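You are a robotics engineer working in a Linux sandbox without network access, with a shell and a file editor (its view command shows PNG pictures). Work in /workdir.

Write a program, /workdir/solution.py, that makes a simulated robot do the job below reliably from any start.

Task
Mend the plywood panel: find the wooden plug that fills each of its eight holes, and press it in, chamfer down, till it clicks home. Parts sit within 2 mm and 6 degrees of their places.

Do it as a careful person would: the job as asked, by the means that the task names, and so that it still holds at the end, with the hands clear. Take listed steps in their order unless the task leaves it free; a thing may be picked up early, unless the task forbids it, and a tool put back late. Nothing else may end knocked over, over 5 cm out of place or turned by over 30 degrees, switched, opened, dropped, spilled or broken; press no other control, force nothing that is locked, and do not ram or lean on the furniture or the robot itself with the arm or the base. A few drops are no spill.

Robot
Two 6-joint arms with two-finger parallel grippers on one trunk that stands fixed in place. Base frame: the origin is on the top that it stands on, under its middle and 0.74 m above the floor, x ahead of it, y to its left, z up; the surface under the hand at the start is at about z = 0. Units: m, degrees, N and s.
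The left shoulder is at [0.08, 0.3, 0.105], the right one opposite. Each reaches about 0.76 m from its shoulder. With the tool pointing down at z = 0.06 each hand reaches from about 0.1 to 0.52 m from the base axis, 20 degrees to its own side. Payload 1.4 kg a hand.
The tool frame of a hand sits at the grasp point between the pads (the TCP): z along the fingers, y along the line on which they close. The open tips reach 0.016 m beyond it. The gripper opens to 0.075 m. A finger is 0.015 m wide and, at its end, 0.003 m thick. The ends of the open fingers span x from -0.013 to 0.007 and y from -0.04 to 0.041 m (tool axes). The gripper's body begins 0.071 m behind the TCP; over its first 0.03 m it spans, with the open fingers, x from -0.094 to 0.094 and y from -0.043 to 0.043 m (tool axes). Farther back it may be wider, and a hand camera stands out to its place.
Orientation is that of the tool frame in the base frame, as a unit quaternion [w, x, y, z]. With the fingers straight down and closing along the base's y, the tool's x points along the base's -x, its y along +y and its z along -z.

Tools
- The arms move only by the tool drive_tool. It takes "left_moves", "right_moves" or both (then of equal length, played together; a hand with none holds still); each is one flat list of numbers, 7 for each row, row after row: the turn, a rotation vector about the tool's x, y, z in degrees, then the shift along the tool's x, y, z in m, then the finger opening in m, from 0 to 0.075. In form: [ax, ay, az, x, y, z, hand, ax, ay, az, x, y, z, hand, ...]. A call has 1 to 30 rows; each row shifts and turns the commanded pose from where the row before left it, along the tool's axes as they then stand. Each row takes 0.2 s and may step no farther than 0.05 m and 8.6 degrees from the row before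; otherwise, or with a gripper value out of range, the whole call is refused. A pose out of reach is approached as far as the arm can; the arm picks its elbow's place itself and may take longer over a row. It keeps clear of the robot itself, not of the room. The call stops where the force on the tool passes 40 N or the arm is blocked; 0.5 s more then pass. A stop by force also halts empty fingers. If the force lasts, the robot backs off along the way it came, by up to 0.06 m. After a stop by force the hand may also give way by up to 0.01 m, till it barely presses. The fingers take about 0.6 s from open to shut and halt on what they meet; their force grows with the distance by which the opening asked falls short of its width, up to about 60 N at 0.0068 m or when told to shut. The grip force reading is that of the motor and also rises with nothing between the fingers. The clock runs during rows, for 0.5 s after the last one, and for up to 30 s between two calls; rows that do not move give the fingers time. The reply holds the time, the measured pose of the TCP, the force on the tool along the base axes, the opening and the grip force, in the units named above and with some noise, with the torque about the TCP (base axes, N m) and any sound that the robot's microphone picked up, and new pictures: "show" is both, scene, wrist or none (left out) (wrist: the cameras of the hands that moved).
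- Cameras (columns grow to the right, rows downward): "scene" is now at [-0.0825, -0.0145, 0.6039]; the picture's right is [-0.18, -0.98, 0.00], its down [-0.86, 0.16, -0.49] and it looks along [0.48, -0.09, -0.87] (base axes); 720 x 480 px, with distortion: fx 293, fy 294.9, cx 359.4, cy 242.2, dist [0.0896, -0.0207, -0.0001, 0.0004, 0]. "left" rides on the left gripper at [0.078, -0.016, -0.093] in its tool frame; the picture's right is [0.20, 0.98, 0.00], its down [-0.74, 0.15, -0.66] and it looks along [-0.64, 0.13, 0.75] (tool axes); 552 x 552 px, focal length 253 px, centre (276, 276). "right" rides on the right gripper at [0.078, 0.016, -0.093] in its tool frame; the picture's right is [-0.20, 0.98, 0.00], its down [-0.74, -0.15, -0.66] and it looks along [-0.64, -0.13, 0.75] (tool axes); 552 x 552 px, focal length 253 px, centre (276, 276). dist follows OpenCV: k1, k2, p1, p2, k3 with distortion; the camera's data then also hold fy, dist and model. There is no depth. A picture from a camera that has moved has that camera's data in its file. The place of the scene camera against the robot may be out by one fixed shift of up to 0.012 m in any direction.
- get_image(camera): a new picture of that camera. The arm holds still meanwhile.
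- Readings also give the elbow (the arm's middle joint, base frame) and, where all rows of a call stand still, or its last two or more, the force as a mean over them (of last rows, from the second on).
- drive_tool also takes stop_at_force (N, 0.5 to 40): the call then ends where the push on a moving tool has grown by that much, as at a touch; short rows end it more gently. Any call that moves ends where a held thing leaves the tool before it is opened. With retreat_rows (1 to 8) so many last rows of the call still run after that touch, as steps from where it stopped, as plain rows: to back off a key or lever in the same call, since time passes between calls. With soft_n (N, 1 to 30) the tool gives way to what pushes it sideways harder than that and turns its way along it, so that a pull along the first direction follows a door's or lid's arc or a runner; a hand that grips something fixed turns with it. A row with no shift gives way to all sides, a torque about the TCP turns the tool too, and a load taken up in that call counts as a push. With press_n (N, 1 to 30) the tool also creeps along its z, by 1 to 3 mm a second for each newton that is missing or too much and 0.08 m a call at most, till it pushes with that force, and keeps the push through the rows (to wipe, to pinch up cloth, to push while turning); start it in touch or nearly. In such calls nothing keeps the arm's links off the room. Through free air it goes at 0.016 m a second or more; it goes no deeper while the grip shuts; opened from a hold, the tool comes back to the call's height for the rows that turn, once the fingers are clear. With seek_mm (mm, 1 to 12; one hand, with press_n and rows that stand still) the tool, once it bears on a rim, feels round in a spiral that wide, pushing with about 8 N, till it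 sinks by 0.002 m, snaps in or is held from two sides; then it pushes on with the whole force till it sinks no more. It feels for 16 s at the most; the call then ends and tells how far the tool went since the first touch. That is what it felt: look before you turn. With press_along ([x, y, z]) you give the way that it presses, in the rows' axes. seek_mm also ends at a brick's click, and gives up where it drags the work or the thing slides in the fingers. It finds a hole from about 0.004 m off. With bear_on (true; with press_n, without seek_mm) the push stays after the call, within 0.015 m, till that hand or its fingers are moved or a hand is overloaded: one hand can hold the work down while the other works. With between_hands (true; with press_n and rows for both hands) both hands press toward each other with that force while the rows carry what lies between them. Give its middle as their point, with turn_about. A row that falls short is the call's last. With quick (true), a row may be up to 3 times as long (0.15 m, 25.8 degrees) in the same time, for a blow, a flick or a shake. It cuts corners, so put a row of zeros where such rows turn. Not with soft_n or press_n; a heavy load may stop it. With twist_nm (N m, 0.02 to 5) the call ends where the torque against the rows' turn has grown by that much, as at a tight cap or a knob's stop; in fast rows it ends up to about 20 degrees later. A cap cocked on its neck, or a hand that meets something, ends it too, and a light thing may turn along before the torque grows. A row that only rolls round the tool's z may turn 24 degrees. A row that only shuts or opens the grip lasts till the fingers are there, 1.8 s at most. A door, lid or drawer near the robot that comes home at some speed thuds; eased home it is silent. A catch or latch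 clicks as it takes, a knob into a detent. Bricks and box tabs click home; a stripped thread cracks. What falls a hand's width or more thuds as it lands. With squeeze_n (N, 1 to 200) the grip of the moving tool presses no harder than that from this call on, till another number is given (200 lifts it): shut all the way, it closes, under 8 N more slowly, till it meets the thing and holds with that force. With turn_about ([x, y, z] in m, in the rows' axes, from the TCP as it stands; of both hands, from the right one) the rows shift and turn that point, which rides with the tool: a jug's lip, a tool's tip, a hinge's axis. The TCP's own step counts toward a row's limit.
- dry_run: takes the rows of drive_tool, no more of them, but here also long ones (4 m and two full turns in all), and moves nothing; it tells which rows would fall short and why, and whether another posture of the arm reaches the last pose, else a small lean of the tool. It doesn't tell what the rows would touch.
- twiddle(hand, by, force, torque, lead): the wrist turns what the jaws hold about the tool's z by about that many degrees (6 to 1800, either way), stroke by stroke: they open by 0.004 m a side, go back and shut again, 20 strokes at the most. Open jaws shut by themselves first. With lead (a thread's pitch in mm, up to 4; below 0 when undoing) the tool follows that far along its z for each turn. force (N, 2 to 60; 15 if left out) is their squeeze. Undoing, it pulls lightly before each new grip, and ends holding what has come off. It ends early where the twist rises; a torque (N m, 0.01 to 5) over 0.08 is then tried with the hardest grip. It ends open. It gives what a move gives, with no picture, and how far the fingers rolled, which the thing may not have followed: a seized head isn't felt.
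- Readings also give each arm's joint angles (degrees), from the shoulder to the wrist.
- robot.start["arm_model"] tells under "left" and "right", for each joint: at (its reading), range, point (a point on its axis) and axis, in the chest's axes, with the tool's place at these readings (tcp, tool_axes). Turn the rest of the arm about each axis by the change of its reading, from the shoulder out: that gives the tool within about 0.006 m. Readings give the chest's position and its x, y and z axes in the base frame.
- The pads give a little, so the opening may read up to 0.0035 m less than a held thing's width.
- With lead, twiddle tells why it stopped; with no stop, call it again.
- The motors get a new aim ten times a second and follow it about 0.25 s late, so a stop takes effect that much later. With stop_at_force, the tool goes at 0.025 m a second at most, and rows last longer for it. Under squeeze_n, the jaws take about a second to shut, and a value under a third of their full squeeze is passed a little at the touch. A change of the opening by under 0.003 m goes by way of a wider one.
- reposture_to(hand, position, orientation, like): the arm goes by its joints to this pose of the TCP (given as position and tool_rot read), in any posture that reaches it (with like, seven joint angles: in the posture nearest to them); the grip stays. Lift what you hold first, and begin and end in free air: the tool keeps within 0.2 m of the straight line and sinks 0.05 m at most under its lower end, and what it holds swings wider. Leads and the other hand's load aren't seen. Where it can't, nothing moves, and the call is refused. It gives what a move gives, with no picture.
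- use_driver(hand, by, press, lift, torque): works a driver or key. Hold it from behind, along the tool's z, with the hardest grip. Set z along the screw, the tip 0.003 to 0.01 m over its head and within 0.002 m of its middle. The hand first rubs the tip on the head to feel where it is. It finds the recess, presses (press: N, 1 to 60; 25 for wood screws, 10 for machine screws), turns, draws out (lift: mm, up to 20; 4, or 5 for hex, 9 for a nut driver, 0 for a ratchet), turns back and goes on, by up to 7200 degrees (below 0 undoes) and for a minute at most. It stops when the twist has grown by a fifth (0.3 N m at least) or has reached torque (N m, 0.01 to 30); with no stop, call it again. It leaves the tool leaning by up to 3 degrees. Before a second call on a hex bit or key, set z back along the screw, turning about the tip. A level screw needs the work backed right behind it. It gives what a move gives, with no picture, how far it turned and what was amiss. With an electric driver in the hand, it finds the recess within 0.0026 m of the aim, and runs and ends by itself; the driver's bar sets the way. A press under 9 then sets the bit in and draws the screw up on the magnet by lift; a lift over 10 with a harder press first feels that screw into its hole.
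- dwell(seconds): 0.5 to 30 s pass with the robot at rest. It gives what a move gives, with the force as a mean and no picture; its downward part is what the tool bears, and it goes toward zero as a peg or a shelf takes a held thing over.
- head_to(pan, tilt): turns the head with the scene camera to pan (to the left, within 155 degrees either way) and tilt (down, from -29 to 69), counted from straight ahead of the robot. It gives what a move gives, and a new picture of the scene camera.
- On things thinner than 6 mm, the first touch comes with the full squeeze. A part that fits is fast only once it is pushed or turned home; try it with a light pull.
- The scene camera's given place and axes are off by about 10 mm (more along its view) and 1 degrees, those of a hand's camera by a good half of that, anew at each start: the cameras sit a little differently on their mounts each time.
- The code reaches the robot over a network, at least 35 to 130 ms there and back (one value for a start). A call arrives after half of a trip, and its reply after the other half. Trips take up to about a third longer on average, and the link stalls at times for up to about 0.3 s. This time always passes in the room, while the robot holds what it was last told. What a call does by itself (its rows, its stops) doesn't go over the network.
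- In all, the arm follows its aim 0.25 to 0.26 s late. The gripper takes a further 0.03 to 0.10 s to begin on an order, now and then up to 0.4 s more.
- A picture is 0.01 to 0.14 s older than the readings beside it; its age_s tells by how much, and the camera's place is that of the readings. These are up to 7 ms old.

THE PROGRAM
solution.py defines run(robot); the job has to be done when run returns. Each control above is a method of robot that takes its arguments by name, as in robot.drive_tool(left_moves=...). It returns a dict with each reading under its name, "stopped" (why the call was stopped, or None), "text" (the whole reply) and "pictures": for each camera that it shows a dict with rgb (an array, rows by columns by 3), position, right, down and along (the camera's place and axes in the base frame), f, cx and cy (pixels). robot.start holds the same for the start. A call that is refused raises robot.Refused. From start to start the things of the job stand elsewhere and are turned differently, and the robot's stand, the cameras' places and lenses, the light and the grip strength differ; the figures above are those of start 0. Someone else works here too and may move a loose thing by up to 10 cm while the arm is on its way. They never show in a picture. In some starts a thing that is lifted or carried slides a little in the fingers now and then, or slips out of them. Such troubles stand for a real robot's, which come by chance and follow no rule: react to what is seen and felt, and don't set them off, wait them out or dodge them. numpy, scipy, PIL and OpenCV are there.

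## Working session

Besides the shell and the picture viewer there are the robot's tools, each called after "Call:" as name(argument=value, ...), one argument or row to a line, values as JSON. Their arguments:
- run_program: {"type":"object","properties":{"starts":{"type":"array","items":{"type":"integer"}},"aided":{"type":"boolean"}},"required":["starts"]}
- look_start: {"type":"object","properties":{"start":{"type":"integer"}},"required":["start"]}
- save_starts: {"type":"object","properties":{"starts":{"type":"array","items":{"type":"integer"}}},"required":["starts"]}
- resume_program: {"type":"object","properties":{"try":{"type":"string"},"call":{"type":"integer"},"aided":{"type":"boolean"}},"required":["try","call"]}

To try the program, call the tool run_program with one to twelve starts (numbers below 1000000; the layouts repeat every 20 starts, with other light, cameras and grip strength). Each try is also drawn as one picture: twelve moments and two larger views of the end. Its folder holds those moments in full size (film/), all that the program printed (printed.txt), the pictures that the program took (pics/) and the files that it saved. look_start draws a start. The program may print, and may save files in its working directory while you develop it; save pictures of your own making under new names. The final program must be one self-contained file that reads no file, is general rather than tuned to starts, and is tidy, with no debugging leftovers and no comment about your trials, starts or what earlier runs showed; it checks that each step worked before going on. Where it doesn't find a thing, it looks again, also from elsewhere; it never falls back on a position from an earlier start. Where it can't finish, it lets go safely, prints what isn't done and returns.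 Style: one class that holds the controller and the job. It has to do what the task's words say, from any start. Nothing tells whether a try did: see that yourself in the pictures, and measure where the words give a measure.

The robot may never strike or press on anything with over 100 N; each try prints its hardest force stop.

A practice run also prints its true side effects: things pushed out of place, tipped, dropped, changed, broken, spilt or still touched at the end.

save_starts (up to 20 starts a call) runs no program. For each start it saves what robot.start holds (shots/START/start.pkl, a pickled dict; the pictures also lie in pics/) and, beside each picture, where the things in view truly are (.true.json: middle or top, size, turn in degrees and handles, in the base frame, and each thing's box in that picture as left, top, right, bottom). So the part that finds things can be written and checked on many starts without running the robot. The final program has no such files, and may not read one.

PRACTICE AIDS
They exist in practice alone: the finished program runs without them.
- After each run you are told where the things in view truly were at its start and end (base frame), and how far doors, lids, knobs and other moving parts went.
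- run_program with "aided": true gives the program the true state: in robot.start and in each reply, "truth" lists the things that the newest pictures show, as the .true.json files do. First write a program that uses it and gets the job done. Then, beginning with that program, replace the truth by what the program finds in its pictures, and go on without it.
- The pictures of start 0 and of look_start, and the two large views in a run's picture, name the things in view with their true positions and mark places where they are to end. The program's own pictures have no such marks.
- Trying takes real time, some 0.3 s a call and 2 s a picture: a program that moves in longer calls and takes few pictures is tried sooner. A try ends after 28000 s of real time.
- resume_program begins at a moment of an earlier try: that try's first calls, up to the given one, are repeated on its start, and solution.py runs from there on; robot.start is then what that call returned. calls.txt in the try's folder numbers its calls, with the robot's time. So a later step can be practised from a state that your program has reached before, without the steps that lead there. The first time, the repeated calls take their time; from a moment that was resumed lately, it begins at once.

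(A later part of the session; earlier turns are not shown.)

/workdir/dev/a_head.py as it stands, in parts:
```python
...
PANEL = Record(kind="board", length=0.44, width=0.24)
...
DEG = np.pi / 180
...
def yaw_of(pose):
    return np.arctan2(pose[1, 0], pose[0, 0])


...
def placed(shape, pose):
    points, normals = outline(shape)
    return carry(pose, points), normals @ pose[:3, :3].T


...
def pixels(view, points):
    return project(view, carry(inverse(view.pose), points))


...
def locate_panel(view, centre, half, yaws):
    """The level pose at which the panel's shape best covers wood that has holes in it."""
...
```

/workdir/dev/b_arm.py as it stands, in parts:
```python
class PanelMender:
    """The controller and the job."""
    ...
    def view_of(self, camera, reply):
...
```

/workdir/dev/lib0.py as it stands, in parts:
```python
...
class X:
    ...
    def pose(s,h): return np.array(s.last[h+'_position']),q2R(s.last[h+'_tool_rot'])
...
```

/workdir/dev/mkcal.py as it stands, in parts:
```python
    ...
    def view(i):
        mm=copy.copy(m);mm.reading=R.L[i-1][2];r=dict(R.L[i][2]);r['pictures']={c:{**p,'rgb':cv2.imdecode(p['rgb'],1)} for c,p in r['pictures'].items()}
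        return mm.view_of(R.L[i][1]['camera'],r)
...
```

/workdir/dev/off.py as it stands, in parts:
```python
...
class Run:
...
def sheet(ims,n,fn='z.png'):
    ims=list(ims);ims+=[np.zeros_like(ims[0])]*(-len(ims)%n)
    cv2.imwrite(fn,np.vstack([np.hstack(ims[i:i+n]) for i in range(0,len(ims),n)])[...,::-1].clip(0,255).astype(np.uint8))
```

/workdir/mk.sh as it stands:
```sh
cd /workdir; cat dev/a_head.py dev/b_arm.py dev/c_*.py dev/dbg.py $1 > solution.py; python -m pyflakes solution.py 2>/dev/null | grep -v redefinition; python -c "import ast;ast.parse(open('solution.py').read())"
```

```bash
cd /workdir; cat dev/c_job.py; cat dev/dbg.py
```

```text
    # ------------------------------------------------------------ finding the plugs

    @staticmethod
    def plug_of(hole):
        return Record(kind=hole.kind, length=hole.length - PLAY, width=hole.width - PLAY)

    def name_of(self, hole):
        return f"{hole.kind} hole of {hole.length * 1000:.0f} by {hole.width * 1000:.0f} mm"

    def spot_plugs(self, view):
        """Tell for each plug on a tray or the table which hole it fills, and note where it lies."""
        centre = view.pose[:2, 3] + 0.08 * view.pose[:2, 2]
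        rgb, known, grid = overhead(view, level(*centre, TRAY_FLOOR + PLUG_HEIGHT, 0), 0.24, 0.24, 0.001)
        grid = np.dstack([grid + centre, np.full(known.shape, TRAY_FLOOR + PLUG_HEIGHT)])
        wood = cv2.morphologyEx(woody(rgb).astype(np.uint8), cv2.MORPH_OPEN, np.ones((3, 3), np.uint8))
        spotted = []
        for blob in blobs(wood & known, known):
            if not 250 < blob.sum() < 4500:
                continue
            around = cv2.dilate(blob.astype(np.uint8), np.ones((15, 15), np.uint8)) > blob
            top = PLUG_HEIGHT + (0 if bluish(rgb[around]).mean() > 0.4 else TRAY_FLOOR)
            plane = on_plane(view.pose[:3, 3], grid, top)[..., :2]
            middle, _, length, width = spread_of(plane[blob])
            if np.linalg.norm(middle - view.pose[:2, 3]) > 2 * (view.pose[2, 3] - top):
                continue
            matches = [(match_plug(view, blob, plane, top, self.plug_of(hole)), hole) for hole in self.holes
                       if not hole.filled and -0.006 < length - hole.length < 0.03 and -0.006 < width - hole.width < 0.03]
            matches.sort(key=lambda pair: pair[0].misfit - 0.3 * pair[0].support)
            self.trace('blob', np.round(middle, 3), [(round(h.length * 1e3), round(a.misfit, 2), round(a.support, 2), round(a.pose[2, 3] * 1e3, 1)) for a, h in matches[:2]])
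            if matches and matches[0][0].misfit < 0.22 and matches[0][0].support > 0.55:
                match, hole = matches[0]
                for other in self.holes:
                    if other.plug is not None and np.linalg.norm((other.plug - match.pose)[:2, 3]) < 0.012:
                        other.plug = None
                hole.plug, hole.last = match.pose, match.pose[:2, 3]
                spotted.append(hole)
        return spotted

    def hide_holes(self, view):
        """Mask the rims of the holes, and the plugs that are home, in a picture."""
        for hole in self.holes:
            rim = placed(hole, self.panel @ hole.pose)[0]
            shown = np.r_[rim, rim + [0, 0, PLUG_HEIGHT - HOLE_DEPTH]] if hole.filled else rim
            corners = cv2.convexHull(np.round(pixels(view, shown)).astype(np.int32))
            cv2.polylines(view.clear, [corners], True, 0, 3)
            if hole.filled:
                cv2.fillConvexPoly(view.clear, corners, 0)

    def hints(self):
        """The places of small patches of wood that the scene camera shows, the clearest first."""
        rgb, known, grid = overhead(self.look("scene"), level(0.36, -0.25, PLUG_HEIGHT, 0), 0.28, 0.7, 0.002)
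        patches = [blob for blob in blobs(woody(rgb) & known, known) if 35 < blob.sum() < 1200]
        patches.sort(key=lambda blob: -np.mean(1 - rgb[blob][:, 2] / rgb[blob][:, 0]))
        return [grid[blob].mean(0) + [0.36, -0.25] for blob in patches[:14]]

    def nearer_hand(self, point):
        return min(HANDS, key=lambda hand: np.linalg.norm(point[:2] - self.arms[hand].points[0, :2]))

    def watch(self, hand, point, roll=0):
        """Look down at a place from well above it."""
        if hand == "left" and not self.arms[hand].sightings:
            self.calibrate_left()
        foot, bearing = self.arms[hand].points[0, :2], self.bearing(hand, point)
        reach = np.clip(np.linalg.norm(point - foot), 0.2, 0.47)
        spot = np.r_[foot + reach * np.array([np.cos(bearing), np.sin(bearing)]), 0.12]
        poses = [self.leaning(hand, spot, bearing + turn, lean * DEG)
                 for turn in (roll, 0, 1.2, -1.2) for lean in (10, 20, 0, 30)]
        self.travel(hand, next((pose for pose in poses if self.posture(hand, pose) is not None), None),
                    None if self.held else OPEN)
        return self.look(hand)

    def search(self, holes, thorough):
        """Look for the plugs of some holes: where last seen, where wood shows, then everywhere."""
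        def places():
            for hole, roll in product(holes, (0, 50 * DEG, -50 * DEG)):
                if hole.last is not None:
                    yield hole.last, roll
            seen = []
            for point in self.hints():
                if all(np.linalg.norm(point - other) > 0.03 for other in seen + self.plug_places()):
                    seen.append(point)
                    yield point, 0
            if thorough:
                for y, x in product(np.arange(0.2, -0.85, -0.14), (0.2, 0.33, 0.46)):
                    yield np.array([x, y]), 30 * DEG

        for point, roll in places():
            self.trace('watch', point, roll)
            self.spot_plugs(self.watch(self.nearer_hand(point), point, roll))
            if all(hole.plug is not None for hole in holes):
                return True
        return False

    def plug_places(self):
        return [hole.plug[:2, 3] for hole in self.holes if hole.plug is not None]

    # ------------------------------------------------------------ picking up and putting down

    def room_for(self, hole, grasp):
        """How far the open fingers would stay from the other plugs."""
        others = [placed(self.plug_of(other), other.plug)[0] for other in self.holes
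                  if other is not hole and other.plug is not None]
        side = hole.width / 2 + 0.01
        tips = carry(grasp, np.array(list(product((-0.01, 0.006), (-side, side), [TIP[2]]))))
        return min([np.linalg.norm((rim[:, None] - tips)[..., :2], axis=2).min() for rim in others], default=1)

    def plan_grasp(self, hole, former=None):
        """The hand and pose that take a plug with the least lean and twist.

        Only an upright grasp by the right hand is direct, that is, fit to put the plug in its hole.
        """
        point, plans = hole.plug[:3, 3] - [0, 0, BITE], []
        for hand in {"right", self.nearer_hand(point)}:
            bearing = self.bearing(hand, point)
            if hole.kind == "round":
                headings = [(bearing + roll * DEG, 0) for roll in range(-100, 101, 20)]
            else:
                headings = [(yaw_of(hole.plug) + (end + twist) * DEG, abs(twist))
                            for end in (0, 180) for twist in (0, 14, -14, 28, -28)]
            for (heading, twist), pitch, aside in product(headings, (0, 10, 19, 28), (0, 10, -10)):
                roll = abs(wrap(heading - bearing)) / DEG
                awkward = (hand == "left") + twist + pitch + 2.5 * abs(aside)
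                grasp = (level(*point, heading) @ motion([aside * DEG, -pitch * DEG, 0, 0, 0, 0])
                         @ DOWN @ shift(0, 0, -TIP[2]))
                cramped = max(0, 0.012 - self.room_for(hole, grasp)) * 1000
                change = 0 if former is None else abs(wrap(heading - former.heading)) * 3
                if roll < 125:
                    plans.append(Record(hand=hand, grasp=grasp, heading=heading, direct=awkward == 0, twist=twist,
                                        cost=10 * (awkward > 0) + awkward + roll / 40 + cramped + change))
        for plan in sorted(plans, key=lambda plan: plan.cost):
            if all(self.posture(plan.hand, shift(0, 0, z) @ plan.grasp) is not None for z in (0.014, -0.002)):
                return plan
        raise RuntimeError(f"the plug for the {self.name_of(hole)} lies out of reach")

    def approach(self, hole):
        """Hover over a plug and look again, till it lies where it is expected; gives the grasp."""
        plan = None
        for _ in range(5):
            if hole.plug is None and not self.search([hole], thorough=True):
                hole.tries += 2
                raise RuntimeError(f"the plug for the {self.name_of(hole)} was not found")
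            before, plan = hole.plug, self.plan_grasp(hole, plan)
            if plan.hand == "left" and not self.arms["left"].sightings:
                self.calibrate_left()
            point = carry(plan.grasp, np.array([0, 0, -0.045]))
            self.travel(plan.hand, self.upright(plan.hand, point, plan.heading), OPEN)
            view = self.look(plan.hand)
            if before[2, 3] > PANEL_TOP:
                fit = fit_plug(view, self.plug_of(hole), before, LOOSE)
                self.trace('loose', step_of(inverse(before) @ fit.pose), fit.support)
                hole.plug = fit.pose if fit.support > 0.6 else None
            elif not any(other is hole for other in self.spot_plugs(view)):
                hole.plug = None
            if hole.plug is not None and np.linalg.norm((hole.plug - before)[:3, 3]) < 0.02:
                former, plan = plan, self.plan_grasp(hole, plan)
                if plan.hand == former.hand and abs(wrap(plan.heading - former.heading)) < 45 * DEG:
                    return plan
        raise RuntimeError(f"the plug for the {self.name_of(hole)} could not be placed for sure")

    def pick(self, hole, plan):
        """Grip a plug and lift it, and see how it sits in the fingers."""
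        hand, above = plan.hand, shift(0, 0, 0.014) @ plan.grasp
        gap = hole.width + 0.016 + hole.length * np.sin(plan.twist * DEG) / 2
        self.move(hand, above, pace=0.02, opening=gap)
        self.land(hand, plan.grasp, (0.009, 0.004, 0, 0))
        self.trace('down', step_of(inverse(plan.grasp) @ self.tool(hand)))
        if self.tool(hand)[2, 3] - plan.grasp[2, 3] > 0.003:
            raise RuntimeError("the fingers did not get down beside a plug")
        self.drive(hand, [], opening=0, rest=3)
        self.trace('shut', self.reading[hand + "_opening"], hole.width)
        if not self.grips(hand, hole):
            self.drive(hand, [], opening=gap, rest=3)
            raise RuntimeError("the fingers missed a plug")
        lying = inverse(self.tool(hand)) @ hole.plug
        pitch = np.arctan2(-lying[0, 2], -lying[2, 2])
        grip = motion([0, pitch, 0, lying[0, 3], 0, lying[2, 3]]) @ DOWN
        self.held = Record(hole=hole, origin=hole.plug, grip=grip, expected=grip)
        hole.plug = None
        self.rise(hand, max(TRAVEL, plan.grasp[2, 3] + 0.03))
        self.see_grip(self.look(hand))

    def grips(self, hand, hole):
        return -0.0048 < self.reading[hand + "_opening"] - hole.width < 0.001

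    def check_hold(self, hand):
        if self.held and self.reading[hand + "_opening"] < self.held.hole.width / 2:
            self.held.hole.last, self.held = self.tool(hand)[:2, 3], None
            raise RuntimeError("a plug slipped out of the fingers")

    def see_grip(self, view):
        """Measure how the held plug sits: as before, unless the picture shows that it has slid."""
        shape, expected = self.plug_of(self.held.hole), view.tool @ self.held.expected
        fit = fit_plug(view, shape, expected, SNUG)
        self.trace('grip', step_of(inverse(expected) @ fit.pose), round(fit.support, 2))
        if fit.support < 0.87:
            slid = fit_plug(view, shape, expected, SLID)
            self.trace('   slid', step_of(inverse(expected) @ slid.pose), round(slid.support, 2))
            if slid.support > max(fit.support + 0.08, 0.82):
                fit, self.held.expected = slid, inverse(view.tool) @ slid.pose
        if fit.support > 0.6:
            self.held.grip = inverse(view.tool) @ fit.pose

    def release(self, hand):
        """Ease off, open the fingers and draw them up."""
        hole, plug = self.held.hole, self.tool(hand) @ self.held.grip
        self.drive(hand, [shift(0, 0, -0.001) @ self.read_pose(hand)], rest=2)
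        self.held, hole.plug, hole.last = None, plug, plug[:2, 3]
        self.drive(hand, [], opening=hole.width + 0.016, rest=3)
        self.drive(hand, [shift(0, 0, z) @ self.arms[hand].aim for z in (0.007, 0.014)])

    def put_down(self, hand, plug):
        """Set the held plug down at a pose."""
        goal = plug @ inverse(self.held.grip)
        point = carry(goal, np.array([0, 0, -0.01])) + [0, 0, max(0.02, TRAVEL - 0.01 - goal[2, 3])]
        self.travel(hand, self.upright(hand, point, yaw_of(goal @ DOWN)))
        self.move(hand, shift(0, 0, 0.012) @ goal, pace=0.015)
        self.land(hand, goal, (0.007, 0.002))
        self.push(hand, 0.007)
        self.release(hand)
        self.rise(hand)

    def free_spots(self, view, hole):
        """Poses on bare table or tray floor, in a picture, with room for a plug and the fingers."""
        centre, cell = view.pose[:2, 3], 0.003
        rgb, known, grid = overhead(view, level(*centre, 0, 0), 0.27, 0.27, cell)
        rgb = cv2.medianBlur(rgb, 5)
        table = bluish(rgb) & known
        dark = known & ~table & ~woody(rgb) & (rgb[..., 0] < 1.2 * np.median(rgb[..., 2][table]) if table.any() else 120)
        rooms = [(cv2.distanceTransform(np.pad(mask, 1).astype(np.uint8), cv2.DIST_L2, 5)[1:-1, 1:-1] * cell - margin, floor)
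                 for mask, margin, floor in ((table, 0.002, 0), (dark, 0.008, TRAY_FLOOR))]
        for (room, floor), yaw in product(rooms, np.arange(0, 180, 30) * DEG):
            end = np.round((hole.length - hole.width) / 2 / cell * np.array([np.sin(yaw), np.cos(yaw)])).astype(int)
            ends = np.minimum(np.roll(room, end, (0, 1)), np.roll(room, -end, (0, 1)))
            spare = np.minimum(room - 0.014, ends - 0.007) - hole.width / 2
            for row, column in zip(*np.nonzero(spare[::3, ::3] > 0)):
                yield (level(*(centre + grid[3 * row, 3 * column]), floor + PLUG_HEIGHT, yaw),
                       spare[3 * row, 3 * column])

    def bring_nearer(self, hand):
        """Set the held plug down where the right hand can take it upright."""
        hole, foot = self.held.hole, self.arms["right"].points[0, :2]
        bearing = self.bearing("right", self.held.origin[:3, 3])
        for turn, reach in ((0, 0.39), (0.2 * np.sign(bearing), 0.36), (-0.2 * np.sign(bearing), 0.4)):
            point = foot + reach * np.array([np.cos(bearing + turn), np.sin(bearing + turn)])
            spots = []
            for spot, spare in self.free_spots(self.watch(hand, point), hole):
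                far = np.linalg.norm(spot[:2, 3] - foot)
                if 0.22 < far < 0.46 and spot[0, 3] > 0.13:
                    way = np.linalg.norm((spot - self.held.origin)[:2, 3])
                    spots.append((2 * max(far - 0.41, 0) + 0.2 * way - 2 * min(spare, 0.012), spot))
            self.trace('spots', len(spots))
            for _, spot in sorted(spots, key=lambda pair: pair[0])[:150]:
                for plug in (spot, spot @ level(0, 0, 0, np.pi)):
                    if self.can_relay(hand, plug):
                        self.trace('relay to', plug[:3, 3], yaw_of(plug) / DEG)
                        return self.put_down(hand, plug)
        raise RuntimeError("there is no free spot for a far plug")

    def can_relay(self, hand, plug):
        """Whether a hand can set the held plug at a pose, and the right hand take it from there."""
        if self.posture(hand, shift(0, 0, 0.012) @ plug @ inverse(self.held.grip)) is None:
            return False
        bearing = self.bearing("right", plug[:3, 3])
        point = plug[:3, 3] + [0.012 * np.cos(bearing), 0.012 * np.sin(bearing), 0.025]
        return any(self.posture("right", level(*point, yaw_of(plug) + end) @ DOWN) is not None for end in (0, np.pi))

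    # ------------------------------------------------------------ pressing a plug home

    def push(self, hand, depth):
        """Lower the command; the soft arm presses with about 0.6 N for each millimetre too far."""
        count = int(np.ceil(depth / 0.0025))
        self.drive(hand, [shift(0, 0, -depth * (k + 1) / count) @ self.arms[hand].aim for k in range(count)], rest=3)

    def seat_of(self, hole, panel, height):
        """The pose of the held plug at some height over its seat, turned so that it suits the arm."""
        seat = panel @ hole.pose @ shift(0, 0, PLUG_HEIGHT - HOLE_DEPTH)
        bearing = self.bearing("right", seat[:3, 3])
        turns = np.arange(0, 360, 30 if hole.kind == "round" else 180) * DEG
        for turn in sorted(turns, key=lambda turn: abs(wrap(yaw_of(seat) + turn - bearing))):
            turned = seat @ level(0, 0, 0, turn)
            if all(self.posture("right", shift(0, 0, z) @ turned @ inverse(self.held.grip)) is not None for z in (0, 0.03)):
                return shift(0, 0, height) @ turned
        raise RuntimeError(f"the {self.name_of(hole)} lies out of reach")

    def sight_hole(self, hole):
        """Hover over a hole with its plug and measure both; gives the seat."""
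        for _ in range(3):
            hover = self.seat_of(hole, self.panel, 0.03)
            self.travel("right", hover @ inverse(self.held.grip))
            view = self.look("right")
            self.see_grip(view)
            rim = placed(hole, view.tool @ self.held.grip)[0]
            corners = np.round(pixels(view, np.r_[rim, rim - [0, 0, PLUG_HEIGHT]])).astype(np.int32)
            cv2.fillConvexPoly(view.clear, cv2.convexHull(corners), 0)
            fit = self.fit_panel(view, np.array([0.2 * DEG, 0.2 * DEG, 0.5 * DEG, 0.003, 0.003, 0.001]), (8, 5, 3, 2))
            panel = view.pose @ fit.pose
            own = fit_outline(view, fit.pose, *placed(hole, hole.pose), np.repeat([0.01 * DEG, 0.0002], 3), (2,))
            self.trace('panel', step_of(inverse(self.panel @ hole.pose) @ panel @ hole.pose), round(fit.support, 2), fit.seen, round(own.support, 2), own.seen)
            if fit.support > 0.5 and own.support > 0.6:
                self.panel = level(*panel[:2, 3], PANEL_TOP, yaw_of(panel))
                seat = view.pose @ own.pose @ hole.pose @ shift(0, 0, PLUG_HEIGHT - HOLE_DEPTH)
                return seat @ level(0, 0, 0, wrap(yaw_of(hover) - yaw_of(seat)) if hole.kind == "round" else
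                                    np.pi * round(wrap(yaw_of(hover) - yaw_of(seat)) / np.pi))
            self.refind_panel()
        raise RuntimeError(f"the {self.name_of(hole)} is not where it was")

    def refind_panel(self):
        """Look for the panel afresh, in case it has been moved."""
        for roll in (0, 50 * DEG, -50 * DEG):
            view = self.watch("right", self.panel[:2, 3], roll)
            before = self.panel
            guess = locate_panel(view, before[:2, 3], 0.36, yaw_of(before) + np.arange(-30, 31, 2) * DEG)
            if guess is not None:
                self.panel = guess
                fit = self.fit_panel(view, np.array([0.3 * DEG, 0.3 * DEG, 3 * DEG, 0.02, 0.02, 0.001]), (24, 16, 10, 6, 3, 2))
                self.trace('refind', step_of(inverse(before) @ view.pose @ fit.pose), fit.support)
                found = view.pose @ fit.pose
                self.panel = level(*found[:2, 3], PANEL_TOP, yaw_of(found)) if fit.support > 0.5 else before
                if fit.support > 0.5:
                    return

    def insert(self, hole):
        """Put the held plug in its hole and press till it clicks."""
        for aside in (0, 0, 0.001, -0.001):
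            seat = self.sight_hole(hole)
            rim = seat @ shift(aside, 0, HOLE_DEPTH) @ inverse(self.held.grip)
            self.move("right", shift(0, 0, 0.012) @ rim, pace=0.01)
            self.fast = False
            self.land("right", rim, (0.009, 0.006, 0.0035, 0.0015, 0, -0.002))
            self.trace('  landed', step_of(inverse(seat) @ self.tool("right") @ self.held.grip), self.reading["right_wrist_force"])
            if self.drive("right", [], rest=2, press_n=20, seek_mm=5):
                self.ease_off("right")
            self.check_hold("right")
            short = (self.tool("right") @ self.held.grip - seat)[2, 3]
            self.trace('  seek', step_of(inverse(seat) @ self.tool("right") @ self.held.grip), self.reading["right_wrist_force"], self.fast)
            if self.fast or short < 0.002:
                self.release("right")
                if not self.fast:
                    self.press_top(seat)
                hole.filled = self.fast
                hole.plug = None if self.fast else seat
                return self.rise("right")
        raise RuntimeError(f"the plug does not enter the {self.name_of(hole)}")

    def ease_off(self, hand):
        """Raise a command that lies deep below the tool, till the tool hardly presses."""
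        for _ in range(12):
            if self.reading[hand + "_wrist_force"][2] < 3:
                break
            self.drive(hand, [shift(0, 0, 0.005) @ self.arms[hand].aim], rest=2)
        self.arms[hand].aim = self.read_pose(hand)

    def press_top(self, seat):
        """Press a plug that lies in its hole with the shut fingertips."""
        above = shift(0, 0, 0.008) @ seat @ DOWN @ shift(0, 0, -TIP[2])
        self.move("right", shift(0, 0, 0.005) @ above, pace=0.01)
        self.drive("right", [], opening=0, rest=3)
        self.land("right", above, (0.002, 0, -0.002))
        for depth in (0.016, 0.01):
            if not self.fast:
                self.push("right", depth)
                self.trace('  top', step_of(inverse(above) @ self.tool("right")), self.reading["right_wrist_force"], self.fast)
        self.move("right", above, pace=0.005)

    # ------------------------------------------------------------ the job

    def trace(self, *a):
        pass

    def serve(self, hole):
        """Take a hole's plug home, or nearer if it lies too far for that."""
        plan = self.approach(hole)
        self.trace('plan', plan.hand, plan.direct, plan.cost, hole.plug[:3, 3], yaw_of(hole.plug) / DEG)
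        self.pick(hole, plan)
        if plan.direct:
            self.insert(hole)
        else:
            self.bring_nearer(plan.hand)

    def let_go(self):
        """Put back what the hand holds, and lift the hand."""
        hand = self.working
        try:
            if self.held:
                self.bring_nearer(hand)
            self.rise(hand)
        except (RuntimeError, self.robot.Refused) as trouble:
            print("Trouble in letting go:", trouble)

    def mend(self):
        self.survey()
        self.search(self.holes, thorough=False)
        self.fill_holes()
        for hand in HANDS:
            self.park(hand)

    def fill_holes(self):
        foot = self.arms["right"].points[0, :2]
        while todo := [hole for hole in self.holes if not hole.filled and hole.tries < 5]:
            hole = min(todo, key=lambda hole: (hole.tries // 4, 1 if hole.last is None else np.linalg.norm(hole.last - foot)))
            hole.tries += 1
            self.trace('=====', self.name_of(hole), hole.tries)
            try:
                self.serve(hole)
            except (RuntimeError, self.robot.Refused) as trouble:
                print("Trying again:", trouble)
                self.trace('TROUBLE', trouble)
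                self.let_go()


import pickle, time, traceback, os
np.set_printoptions(precision=4,suppress=True,linewidth=200)
LOG=[]
def log(*a):
    with open('dbg.txt','a') as f: print(*a,file=f)
class Rec:
    def __init__(s,r): s.r=r; s.start=r.start; s.Refused=r.Refused; LOG.append(('start',{},r.start))
    def __getattr__(s,n):
        f=getattr(s.r,n)
        def g(**k):
            r=f(**k); LOG.append((n,k,r))
            if r.get('stopped') or r.get('heard') or 'reach' in r['text']: log(len(LOG)-1,'      >>',(r.get('stopped') or '')[:110],r.get('heard') or '',[l[:150] for l in r['text'].split('\n') if not l.startswith(('left','right','time','chest','head ','heard','stopped'))] or '')
            return r
        return g
def slim(m):
    import copy
    d={k:v for k,v in vars(m).items() if k not in('robot','reading')}
    d['arms']={h:copy.copy(a) for h,a in m.arms.items()}
    for a in d['arms'].values(): a.sightings=[None]*len(a.sightings)
    return copy.deepcopy(d)
STATES={}
def savelog():
    out=[]
    for n,k,r in LOG:
        r=dict(r);r['pictures']={c:{**p,'rgb':cv2.imencode('.jpg',p['rgb'],[cv2.IMWRITE_JPEG_QUALITY,97,cv2.IMWRITE_JPEG_SAMPLING_FACTOR,cv2.IMWRITE_JPEG_SAMPLING_FACTOR_444])[1]} for c,p in r.get('pictures',{}).items()};out.append((n,k,r))
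    pickle.dump(out,open('log.pkl','wb'));pickle.dump(STATES,open('states.pkl','wb'))
def fmt(s): return np.round(np.r_[np.degrees(s[:3]),s[3:]*1e3],1)
def plain(x):
    if isinstance(x,np.ndarray): return fmt(x) if x.shape==(6,) else x
    if isinstance(x,(float,np.floating)): return round(float(x),4)
    if isinstance(x,(list,tuple)): return [plain(y) for y in x]
    return x
class Dev(PanelMender):
    def trace(s,*a): log(len(LOG)-1,'%.0fs'%s.reading['time'],*[plain(x) for x in a])
    def look(s,c):
        v=super().look(c);STATES[len(LOG)-1]=slim(s)
        if s.held and 'truth' in LOG[-1][2]:
            log('         truth',[(t['centre'],t['tilt'],t['yaw']) for t in LOG[-1][2]['truth'] if abs(t['size'][0]+0.0005-s.held.hole.length)<0.0015],(v.tool@s.held.grip)[:3,3])
        return v
    def serve(s,hole):
        STATES[len(LOG)-1]=slim(s);return super().serve(hole)
    def survey(s):
        super().survey();s.trace('holes',len(s.arms['right'].sightings),[(k.kind[0],round(k.length*1e3,1),round(k.width*1e3,1)) for k in s.holes])
def getstate(robot,run,call):
    m=Dev.__new__(Dev);vars(m).update(pickle.load(open(f'/workdir/runs/{run}/states.pkl','rb'))[call]);m.robot=Rec(robot);m.reading=robot.start;return m
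def run(robot):
    try: Dev(Rec(robot)).mend()
    except Exception: log(traceback.format_exc())
    savelog()
```

```bash
cd /workdir; python - <<'E'
p='dev/c_job.py';s=open(p).read()
s=s.replace("press_n=20, seek_mm=5","press_n=15, seek_mm=2")
old=s[s.index("            if matches and matches[0][0].misfit < 0.22"):s.index("    def hide_holes")]
new='''            if matches and matches[0][0].misfit < 0.22 and matches[0][0].support > 0.65:
                spotted.append(matches[0])
        # Nearer plugs are seen better, so they have the last word.
        spotted.sort(key=lambda pair: -np.linalg.norm((pair[0].pose - view.pose)[:3, 3]))
        for match, hole in spotted:
            for other in self.holes:
                if other.plug is not None and np.linalg.norm((other.plug - match.pose)[:2, 3]) < 0.012:
                    other.plug = None
            hole.plug, hole.last = match.pose, match.pose[:2, 3]
        return [hole for _, hole in spotted]

'''
s=s.replace(old,new)
open(p,'w').write(s)
E
sh mk.sh
```

```text
(no output)
```

Call:
run_program(
  starts=[26,27,28,29],
  aided=true,
)

```text
start 26: the program ran to its end; ended at 29 s after 5 calls; force stops 0; side effects: none; picture: runs/021_start26/film.png
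truly, at the start (base frame, m): plywood panel middle [0.344, -0.272, 0.012], turned -85.0 degrees; medium round plug middle [0.358, -0.619, 0.012], turned -92.0 degrees; small boat plug middle [0.224, 0.076, 0.012], turned -102.0 degrees; tiny round plug middle [0.218, 0.166, 0.012], turned -88.0 degrees; large oval plug middle [0.144, 0.144, 0.012], turned -80.0 degrees; small oval plug middle [0.359, -0.716, 0.012], turned -127.0 degrees; large round plug middle [0.291, 0.161, 0.012], turned -88.0 degrees; large boat plug middle [0.283, -0.671, 0.012], turned -80.0 degrees; small round plug middle [0.153, 0.049, 0.012], turned -88.0 degrees; plug tray middle [0.221, 0.106, 0.006], turned -88.0 degrees; sound board middle [0.666, 0.054, 0.036], turned -90.0 degrees; sound board middle [0.67, 0.051, 0.012], turned -89.0 degrees; plug tray middle [0.355, -0.674, 0.006], turned -92.0 degrees
truly, at the end (base frame, m): plywood panel middle [0.344, -0.272, 0.012], turned -85.0 degrees; medium round plug middle [0.358, -0.619, 0.012], turned -92.0 degrees; small boat plug middle [0.224, 0.076, 0.012], turned -102.0 degrees; tiny round plug middle [0.218, 0.166, 0.012], turned -88.0 degrees; large oval plug middle [0.144, 0.144, 0.012], turned -80.0 degrees; small oval plug middle [0.359, -0.716, 0.012], turned -127.0 degrees; large round plug middle [0.291, 0.161, 0.012], turned -88.0 degrees; large boat plug middle [0.283, -0.671, 0.012], turned -80.0 degrees; small round plug middle [0.153, 0.049, 0.012], turned -88.0 degrees; plug tray middle [0.355, -0.674, 0.006], turned -92.0 degrees; plug tray middle [0.221, 0.106, 0.006], turned -88.0 degrees

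start 27: the program ran to its end; ended at 28 s after 5 calls; force stops 0; side effects: none; picture: runs/021_start27/film.png
truly, at the start (base frame, m): plywood panel middle [0.364, -0.282, 0.012], turned -92.0 degrees; medium round plug middle [0.355, -0.623, 0.012], turned -113.0 degrees; small boat plug middle [0.262, 0.09, 0.012], turned -105.0 degrees; tiny round plug middle [0.262, 0.18, 0.012], turned -91.0 degrees; large oval plug middle [0.186, 0.161, 0.012], turned -83.0 degrees; small oval plug middle [0.323, -0.715, 0.012], turned -148.0 degrees; large round plug middle [0.334, 0.171, 0.012], turned -91.0 degrees; large boat plug middle [0.268, -0.646, 0.012], turned -101.0 degrees; small round plug middle [0.19, 0.066, 0.012], turned -91.0 degrees; plug tray middle [0.261, 0.12, 0.006], turned -91.0 degrees; sound board middle [0.666, 0.054, 0.036], turned -90.0 degrees; sound board middle [0.67, 0.051, 0.012], turned -89.0 degrees; plug tray middle [0.334, -0.674, 0.006], turned -113.0 degrees
truly, at the end (base frame, m): plywood panel middle [0.364, -0.282, 0.012], turned -92.0 degrees; medium round plug middle [0.355, -0.623, 0.012], turned -113.0 degrees; small boat plug middle [0.262, 0.09, 0.012], turned -105.0 degrees; tiny round plug middle [0.262, 0.18, 0.012], turned -91.0 degrees; large oval plug middle [0.186, 0.161, 0.012], turned -83.0 degrees; small oval plug middle [0.323, -0.715, 0.012], turned -148.0 degrees; large round plug middle [0.334, 0.171, 0.012], turned -91.0 degrees; large boat plug middle [0.268, -0.646, 0.012], turned -101.0 degrees; small round plug middle [0.19, 0.066, 0.012], turned -91.0 degrees; plug tray middle [0.334, -0.674, 0.006], turned -113.0 degrees; plug tray middle [0.261, 0.12, 0.006],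 turned -91.0 degrees

start 28: the program ran to its end; ended at 795 s after 474 calls; force stops 0; side effects: none; picture: runs/021_start28/film.png
truly, at the start (base frame, m): plywood panel middle [0.284, -0.286, 0.012], turned -88.0 degrees; medium round plug middle [0.386, -0.608, 0.012], turned -77.0 degrees; small boat plug middle [0.285, 0.086, 0.012], turned -120.0 degrees; tiny round plug middle [0.308, 0.173, 0.012], turned -106.0 degrees; large oval plug middle [0.23, 0.175, 0.012], turned -98.0 degrees; small oval plug middle [0.413, -0.702, 0.012], turned -112.0 degrees; large round plug middle [0.375, 0.145, 0.012], turned -106.0 degrees; large boat plug middle [0.328, -0.678, 0.012], turned -65.0 degrees; small round plug middle [0.209, 0.082, 0.012], turned -106.0 degrees; plug tray middle [0.291, 0.115, 0.006], turned -106.0 degrees; sound board middle [0.666, 0.054, 0.036], turned -90.0 degrees; sound board middle [0.67, 0.051, 0.012], turned -89.0 degrees; plug tray middle [0.399, -0.662, 0.006], turned -77.0 degrees
truly, at the end (base frame, m): plywood panel middle [0.284, -0.286, 0.012], turned -88.0 degrees; medium round plug middle [0.227, -0.13, 0.025], turned 59.0 degrees; small boat plug middle [0.212, -0.237, 0.025], turned 92.0 degrees; tiny round plug middle [0.248, -0.329, 0.025], turned -139.0 degrees; large oval plug middle [0.226, -0.446, 0.026], turned 92.0 degrees; small oval plug middle [0.346, -0.134, 0.026], turned -88.0 degrees; large round plug middle [0.321, -0.218, 0.025], turned -104.0 degrees; large boat plug middle [0.348, -0.34, 0.026], turned -88.0 degrees; small round plug middle [0.322, -0.434, 0.025], turned 156.0 degrees; plug tray middle [0.399, -0.662, 0.006], turned -77.0 degrees; plug tray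 middle [0.291, 0.115, 0.006], turned -106.0 degrees

start 29: the program ran to its end; ended at 1464 s after 835 calls; force stops 0; side effects: none; picture: runs/021_start29/film.png
truly, at the start (base frame, m): plywood panel middle [0.277, -0.294, 0.012], turned -92.0 degrees; medium round plug middle [0.393, -0.623, 0.012], turned -92.0 degrees; small boat plug middle [0.374, 0.082, 0.012], turned -116.0 degrees; tiny round plug middle [0.39, 0.17, 0.012], turned -102.0 degrees; large oval plug middle [0.312, 0.166, 0.012], turned -94.0 degrees; small oval plug middle [0.393, -0.721, 0.012], turned -127.0 degrees; large round plug middle [0.459, 0.148, 0.012], turned -102.0 degrees; large boat plug middle [0.318, -0.675, 0.012], turned -80.0 degrees; small round plug middle [0.298, 0.072, 0.012], turned -102.0 degrees; plug tray middle [0.378, 0.112, 0.006], turned -102.0 degrees; sound board middle [0.666, 0.054, 0.036], turned -90.0 degrees; sound board middle [0.67, 0.051, 0.012], turned -89.0 degrees; plug tray middle [0.39, -0.678, 0.006], turned -92.0 degrees
truly, at the end (base frame, m): plywood panel middle [0.277, -0.294, 0.012], turned -92.0 degrees; medium round plug middle [0.23, -0.135, 0.025], turned 92.0 degrees; small boat plug middle [0.341, -0.002, 0.009], turned -4.0 degrees; tiny round plug middle [0.238, -0.334, 0.025], turned 177.0 degrees; large oval plug middle [0.208, -0.45, 0.026], turned -92.0 degrees; small oval plug middle [0.348, -0.147, 0.025], turned -92.0 degrees; large round plug middle [0.318, -0.229, 0.025], turned -108.0 degrees; large boat plug middle [0.337, -0.352, 0.026], turned -92.0 degrees; small round plug middle [0.305, -0.444, 0.025], turned 70.0 degrees; plug tray middle [0.39, -0.679, 0.006], turned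 -92.0 degrees; plug tray middle [0.378, 0.112, 0.006], turned -102.0 degrees
Trying again: the plug for the boat hole of 59 by 18 mm could not be placed for sure
Trying again: the plug for the boat hole of 59 by 18 mm could not be placed for sure
Trying again: the plug for the boat hole of 59 by 18 mm could not be placed for sure
Trying again: the plug does not enter the oval hole of 62 by 31 mm
Trying again: the plug does not enter the round hole of 21 by 21 mm
Trying again: the plug for the boat hole of 59 by 18 mm was not found
```

```bash
cd /workdir; tail -12 runs/021_start26/dbg.txt; tail -12 runs/021_start27/dbg.txt;  grep -E "holes|=====|seek|TROUBLE| top|>>" runs/021_start28/dbg.txt | cut -c1-170
```

```text
0 0s holes 0 []
1 0s watch [0.2976 0.1759] 0
3 24s blob [0.213 0.08 ] []
3 24s blob [0.28  0.163] []
0 0s holes 0 []
1 0s watch [0.3335 0.1899] 0
3 23s blob [0.266 0.083] []
3 23s blob [0.332 0.166] []
3 23s blob [0.261 0.172] []
20 45s holes 10 [['r', 20.4, 20.4], ['r', 40.3, 40.3], ['r', 25.4, 25.4], ['b', 82.5, 28.3], ['o', 46.3, 20.5], ['b', 58.5, 18.4], ['r', 30.4, 30.4], ['o', 62.2, 30.4]]
47 104s ===== round hole of 25 by 25 mm 1
67       >> stopped in row 2 (right hand): it sank and bears again, or is held from two sides; the commanded pose is now t snap ['the right tool went since the first touc
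67 137s   seek [ 0.1 -0.2 -0.1 -0.3 -0.  -0.9] [0.6, 0.4, 0.0] True
71 143s ===== boat hole of 59 by 18 mm 1
93 174s ===== boat hole of 59 by 18 mm 2
116 223s   seek [-0.6  0.1  0.1  0.3 -0.7  0.2] [-0.7, 0.3, 1.1] False
125       >>  snap 
125 235s   top [ 0.1 -0.1 -0.2  0.1  0.   7.6] [-0.7, 1.6, 13.3] True
127 238s ===== round hole of 30 by 30 mm 1
149 285s   seek [-0.1  0.3  0.1  1.   0.2  0.1] [-1.7, -3.7, 1.7] False
158       >>  snap 
158 297s   top [-0.3 -0.4 -0.2  0.9 -0.4  7.9] [1.1, 1.9, 9.2] True
160 300s ===== boat hole of 82 by 28 mm 1
181 329s ===== boat hole of 82 by 28 mm 2
201       >> stopped in row 2 (right hand): it sank and bears again, or is held from two sides; the commanded pose is now t snap ['the right tool went since the first tou
201 357s   seek [ 0.  -0.3  0.4  0.2 -0.5 -1.8] [-0.7, 1.1, -1.1] True
205 363s ===== oval hole of 62 by 30 mm 1
280 467s ===== oval hole of 62 by 30 mm 2
303 519s   seek [ 0.2  0.2  0.1  0.5 -0.5  0. ] [0.2, 1.8, 2.5] False
312       >>  snap 
312 531s   top [-0.1 -0.3  0.   0.2 -0.1  6.9] [0.1, -0.9, 7.4] True
314 534s ===== round hole of 20 by 20 mm 1
336 565s ===== round hole of 20 by 20 mm 2
359 614s   seek [ 0.2 -0.2 -0.1  0.6 -0.3  1.6] [0.1, 0.3, 0.5] False
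368       >>  snap 
368 626s   top [ 0.4 -0.1 -0.1  0.2  0.3  7.4] [1.4, -0.3, 10.9] True
370 629s ===== oval hole of 46 by 20 mm 1
391 660s ===== oval hole of 46 by 20 mm 2
414 703s   seek [-1.  -0.1  0.1 -0.6 -0.4  0.4] [-4.1, -2.0, 0.0] False
423       >>  snap 
423 715s   top [ 0.8 -0.2  0.   0.8 -0.3  7.3] [0.9, 1.5, 6.8] True
425 718s ===== round hole of 40 by 40 mm 1
447 750s ===== round hole of 40 by 40 mm 2
468       >> stopped in row 2 (right hand): it sank and bears again, or is held from two sides; the commanded pose is now t snap ['the right tool went since the first tou
468 786s   seek [-0.6 -0.1 -0.2  0.8 -0.5 -1. ] [0.9, 1.2, 1.6] True
```

```bash
cd /workdir; cat dev/off.py; grep -E "holes|=====|seek|TROUBLE| top|>>" runs/021_start29/dbg.txt | cut -c1-150
```

```text
import pickle,sys,types,glob
g={'__name__':'sol'}
exec(compile(''.join(open(f).read() for f in ['dev/a_head.py','dev/b_arm.py']+sorted(glob.glob('dev/c_*.py'))),'sol','exec'),g)
globals().update({k:v for k,v in g.items() if k!='__name__'});G=g
np.set_printoptions(precision=4,suppress=True,linewidth=200)
def fmt(s): return np.round(np.r_[np.degrees(s[:3]),s[3:]*1e3],1)
class Run:
    def __init__(s,name):
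        d=glob.glob(f'runs/{name}*')[0];s.L=pickle.load(open(d+'/log.pkl','rb'));s.S=pickle.load(open(d+'/states.pkl','rb'))
    def at(s,i):
        import copy
        m=PanelMender.__new__(PanelMender);vars(m).update(copy.deepcopy(s.S[max(k for k in s.S if k<=i)]))
        m.reading=next(r for n,k,r in s.L[i::-1] if 'time' in r)
        n,k,r=s.L[i];v=None
        if n=='get_image':
            r=dict(r);r['pictures']={c:{**p,'rgb':cv2.imdecode(p['rgb'],1)} for c,p in r['pictures'].items()};v=m.view_of(k['camera'],r)
        return m,v
    def looks(s): return [i for i,(n,k,r) in enumerate(s.L) if n=='get_image' and k['camera']!='scene']
def crop(v,pose,shape,S=4,H=60,W=45):
    pts,_=plug_edges(shape,(inverse(pose)@v.pose)[:3,3]);uv=pixels(v,carry(pose,pts));c=np.clip(uv.mean(0).astype(int),[W,H],[552-W,552-H])
    im=cv2.resize(v.rgb[c[1]-H:c[1]+H,c[0]-W:c[0]+W],None,fx=S,fy=S,interpolation=cv2.INTER_CUBIC).clip(0,255).astype(np.uint8).copy()
    for u in uv: cv2.circle(im,tuple(np.round((u-c+[W,H]+0.5)*S-0.5).astype(int)),1,(0,255,0),-1)
    return im
def sheet(ims,n,fn='z.png'):
    ims=list(ims);ims+=[np.zeros_like(ims[0])]*(-len(ims)%n)
    cv2.imwrite(fn,np.vstack([np.hstack(ims[i:i+n]) for i in range(0,len(ims),n)])[...,::-1].clip(0,255).astype(np.uint8))
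18 37s holes 9 [['r', 40.4, 40.4], ['r', 25.5, 25.5], ['b', 82.7, 28.3], ['o', 46.4, 20.6], ['b', 58.6, 18.5], ['r', 30.5, 30.5], ['o', 62.1, 30.5], [
44 89s ===== round hole of 25 by 25 mm 1
109 217s   seek [ 0.1  0.8 -0.4  0.   0.1  1. ] [-3.2, 2.2, 0.2] False
118       >>  snap 
118 228s   top [ 0.1 -0.4 -0.2  0.6 -0.3  8.1] [1.3, -1.7, 7.3] True
120 231s ===== boat hole of 83 by 28 mm 1
141 256s ===== boat hole of 83 by 28 mm 2
161       >> stopped in row 2 (right hand): it sank and bears again, or is held from two sides; the commanded pose is now t snap ['the right tool went
161 282s   seek [-0.7  0.5  0.5 -0.1 -0.5 -1. ] [-0.4, 0.6, 0.0] True
165 287s ===== round hole of 30 by 30 mm 1
185       >> stopped in row 2 (right hand): it sank and bears again, or is held from two sides; the commanded pose is now t  ['the right tool went sin
185 314s   seek [-0.1 -0.   0.   0.  -0.7 -0.6] [1.1, -0.4, 0.3] False
194       >>  snap 
194 326s   top [-0.1 -0.3  0.  -1.   0.1  8. ] [1.1, 1.3, 9.2] True
196 329s ===== boat hole of 59 by 18 mm 1
220 362s ===== boat hole of 59 by 18 mm 2
269 470s TROUBLE the plug for the boat hole of 59 by 18 mm could not be placed for sure
269 470s ===== boat hole of 59 by 18 mm 3
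334 606s TROUBLE the plug for the boat hole of 59 by 18 mm could not be placed for sure
334 606s ===== boat hole of 59 by 18 mm 4
394 740s TROUBLE the plug for the boat hole of 59 by 18 mm could not be placed for sure
394 740s ===== oval hole of 62 by 31 mm 1
416 774s ===== oval hole of 62 by 31 mm 2
439 825s   seek [ 0.   0.3  0.3 -0.2 -0.6  2.1] [-0.4, 2.0, 1.6] False
452 853s   seek [ 0.2  0.6  0.  -0.5 -0.6  2.9] [-0.9, 1.3, 1.1] False
465 882s   seek [ 0.4  0.4  0.3 -0.5 -0.8  3. ] [-0.4, 1.3, 0.8] False
478 911s   seek [ 0.1  0.6 -0.1 -0.7 -0.6  3. ] [-1.9, 2.3, 0.1] False
478 911s TROUBLE the plug does not enter the oval hole of 62 by 31 mm
490 930s ===== oval hole of 62 by 31 mm 3
510       >> stopped in row 2 (right hand): it sank and bears again, or is held from two sides; the commanded pose is now t snap ['the right tool went
510 956s   seek [ 0.1  0.1 -0.  -0.3 -0.3 -0.1] [0.1, 0.5, 0.3] True
514 961s ===== oval hole of 46 by 21 mm 1
562 1038s ===== oval hole of 46 by 21 mm 2
582       >> stopped in row 2 (right hand): it sank and bears again, or is held from two sides; the commanded pose is now t snap ['the right tool went
582 1062s   seek [-0.9  0.4 -0.  -0.5 -0.7 -1.1] [1.0, -0.1, 0.2] True
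586 1067s ===== round hole of 21 by 21 mm 1
608 1098s ===== round hole of 21 by 21 mm 2
631 1145s   seek [-0.2 -0.2 -0.3  1.1  1.2  2.3] [-1.8, -1.2, -0.6] False
644 1174s   seek [-0.2  0.1 -0.5  0.8  0.2  2.9] [0.3, -0.1, 2.7] False
657 1203s   seek [-0.4  0.2 -0.4  1.5  0.2  2.5] [-0.7, 0.4, 0.8] False
670 1232s   seek [-2.   0.1  0.   1.   1.2  2.5] [-0.8, 0.0, 0.8] False
670 1232s TROUBLE the plug does not enter the round hole of 21 by 21 mm
682 1250s ===== round hole of 21 by 21 mm 3
704 1292s   seek [-0.2 -0.1 -0.5  0.7 -0.   0.8] [-0.1, 0.6, 0.1] False
713       >>  snap 
713 1304s   top [ 0.1 -0.4  0.3 -0.8  0.9  7.9] [-0.4, -0.9, 10.7] True
715 1307s ===== round hole of 40 by 40 mm 1
737 1336s ===== round hole of 40 by 40 mm 2
758       >> stopped in row 2 (right hand): it sank and bears again, or is held from two sides; the commanded pose is now t snap ['the right tool went
758 1366s   seek [ 0.3  0.  -0.1  0.  -0.1 -1. ] [0.7, 0.8, 0.0] True
762 1371s ===== boat hole of 59 by 18 mm 5
833 1460s TROUBLE the plug for the boat hole of 59 by 18 mm was not found
```

```bash
cd /workdir; ls runs/021_start26/pics | head; cat > dev/t22.py <<'E'
exec(open('dev/off.py').read())
ims=[]
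for s in ('021_start26','021_start27'):
    R=Run(s); st=R.L[0][2]
    p=st['pictures']['scene']; rgb=cv2.imdecode(p['rgb'],1)
    m=PanelMender.__new__(PanelMender)
    v=m.view_of('scene',{'pictures':{'scene':{**p,'rgb':rgb}}})
    pan=locate_panel(v,np.array([0.35,-0.1]),0.7,np.arange(-180,0,3)*DEG)
    print(pan[:3,3],yaw_of(pan)/DEG)
    im=rgb.copy()
    for u in pixels(v,placed(PANEL,pan)[0]): cv2.circle(im,tuple(np.round(u).astype(int)),1,(0,255,0),-1)
    ims.append(im)
sheet(ims,2)
E
python dev/t22.py
```

```text
000_left.json
000_left.png
000_right.json
000_right.png
000_scene.json
000_scene.png
001_scene.json
001_scene.png
004_left.json
004_left.png
[ 0.35  -0.252  0.024] -84.0
[0.942 0.268 0.024] -81.0
```

View /workdir/z.png

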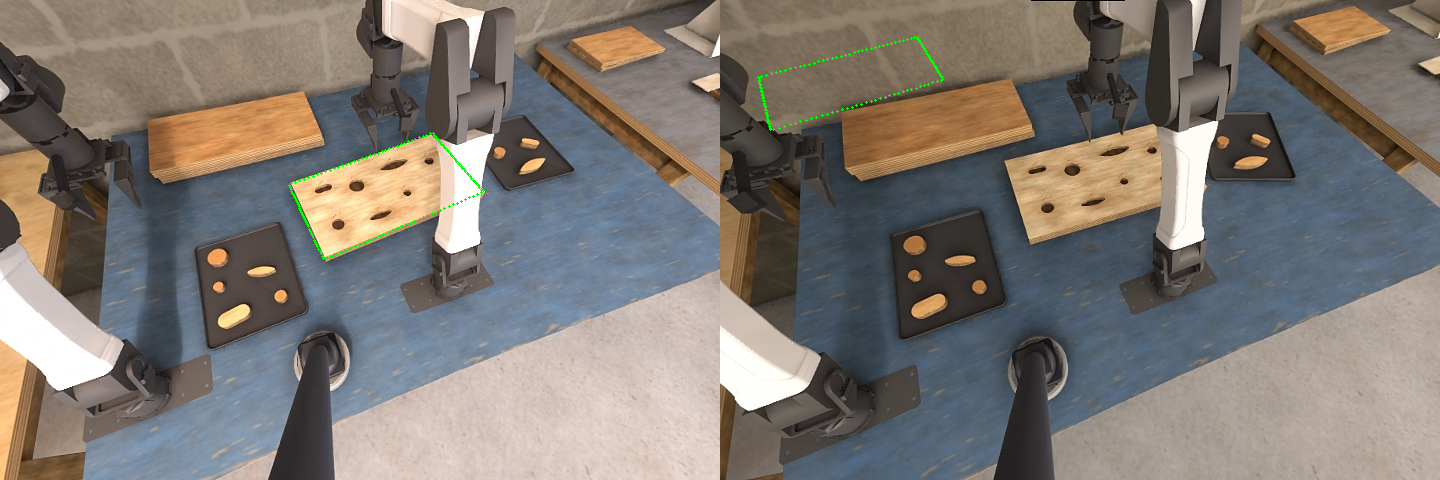

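Call:
save_starts(
  starts=[1000,1001,1002,1003,1004,1005,1006,1007,1008,1009,1010,1011,1012,1013,1014,1015,1016,1017,1018,1019],
)

```text
shots/1000: start.pkl, pics/000_scene.true.json, pics/000_right.true.json, pics/000_left.true.json
shots/1001: start.pkl, pics/000_scene.true.json, pics/000_right.true.json, pics/000_left.true.json
shots/1002: start.pkl, pics/000_scene.true.json, pics/000_right.true.json, pics/000_left.true.json
shots/1003: start.pkl, pics/000_scene.true.json, pics/000_right.true.json, pics/000_left.true.json
shots/1004: start.pkl, pics/000_scene.true.json, pics/000_right.true.json, pics/000_left.true.json
shots/1005: start.pkl, pics/000_scene.true.json, pics/000_right.true.json, pics/000_left.true.json
shots/1006: start.pkl, pics/000_scene.true.json, pics/000_right.true.json, pics/000_left.true.json
shots/1007: start.pkl, pics/000_scene.true.json, pics/000_right.true.json, pics/000_left.true.json
shots/1008: start.pkl, pics/000_scene.true.json, pics/000_right.true.json, pics/000_left.true.json
shots/1009: start.pkl, pics/000_scene.true.json, pics/000_right.true.json, pics/000_left.true.json
shots/1010: start.pkl, pics/000_scene.true.json, pics/000_right.true.json, pics/000_left.true.json
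shots/1011: start.pkl, pics/000_scene.true.json, pics/000_right.true.json, pics/000_left.true.json
shots/1012: start.pkl, pics/000_scene.true.json, pics/000_right.true.json, pics/000_left.true.json
shots/1013: start.pkl, pics/000_scene.true.json, pics/000_right.true.json, pics/000_left.true.json
shots/1014: start.pkl, pics/000_scene.true.json, pics/000_right.true.json, pics/000_left.true.json
shots/1015: start.pkl, pics/000_scene.true.json, pics/000_right.true.json, pics/000_left.true.json
shots/1016: start.pkl, pics/000_scene.true.json, pics/000_right.true.json, pics/000_left.true.json
shots/1017: start.pkl, pics/000_scene.true.json, pics/000_right.true.json, pics/000_left.true.json
shots/1018: start.pkl, pics/000_scene.true.json, pics/000_right.true.json, pics/000_left.true.json
shots/1019: start.pkl, pics/000_scene.true.json, pics/000_right.true.json, pics/000_left.true.json
```

Call:
save_starts(
  starts=[1020,1021,1022,1023,1024,1025,1026,1027,1028,1029,1030,1031,1032,1033,1034,1035,1036,1037,1038,1039],
)

```text
shots/1020: start.pkl, pics/000_scene.true.json, pics/000_right.true.json, pics/000_left.true.json
shots/1021: start.pkl, pics/000_scene.true.json, pics/000_right.true.json, pics/000_left.true.json
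shots/1022: start.pkl, pics/000_scene.true.json, pics/000_right.true.json, pics/000_left.true.json
shots/1023: start.pkl, pics/000_scene.true.json, pics/000_right.true.json, pics/000_left.true.json
shots/1024: start.pkl, pics/000_scene.true.json, pics/000_right.true.json, pics/000_left.true.json
shots/1025: start.pkl, pics/000_scene.true.json, pics/000_right.true.json, pics/000_left.true.json
shots/1026: start.pkl, pics/000_scene.true.json, pics/000_right.true.json, pics/000_left.true.json
shots/1027: start.pkl, pics/000_scene.true.json, pics/000_right.true.json, pics/000_left.true.json
shots/1028: start.pkl, pics/000_scene.true.json, pics/000_right.true.json, pics/000_left.true.json
shots/1029: start.pkl, pics/000_scene.true.json, pics/000_right.true.json, pics/000_left.true.json
shots/1030: start.pkl, pics/000_scene.true.json, pics/000_right.true.json, pics/000_left.true.json
shots/1031: start.pkl, pics/000_scene.true.json, pics/000_right.true.json, pics/000_left.true.json
shots/1032: start.pkl, pics/000_scene.true.json, pics/000_right.true.json, pics/000_left.true.json
shots/1033: start.pkl, pics/000_scene.true.json, pics/000_right.true.json, pics/000_left.true.json
shots/1034: start.pkl, pics/000_scene.true.json, pics/000_right.true.json, pics/000_left.true.json
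shots/1035: start.pkl, pics/000_scene.true.json, pics/000_right.true.json, pics/000_left.true.json
shots/1036: start.pkl, pics/000_scene.true.json, pics/000_right.true.json, pics/000_left.true.json
shots/1037: start.pkl, pics/000_scene.true.json, pics/000_right.true.json, pics/000_left.true.json
shots/1038: start.pkl, pics/000_scene.true.json, pics/000_right.true.json, pics/000_left.true.json
shots/1039: start.pkl, pics/000_scene.true.json, pics/000_right.true.json, pics/000_left.true.json
```

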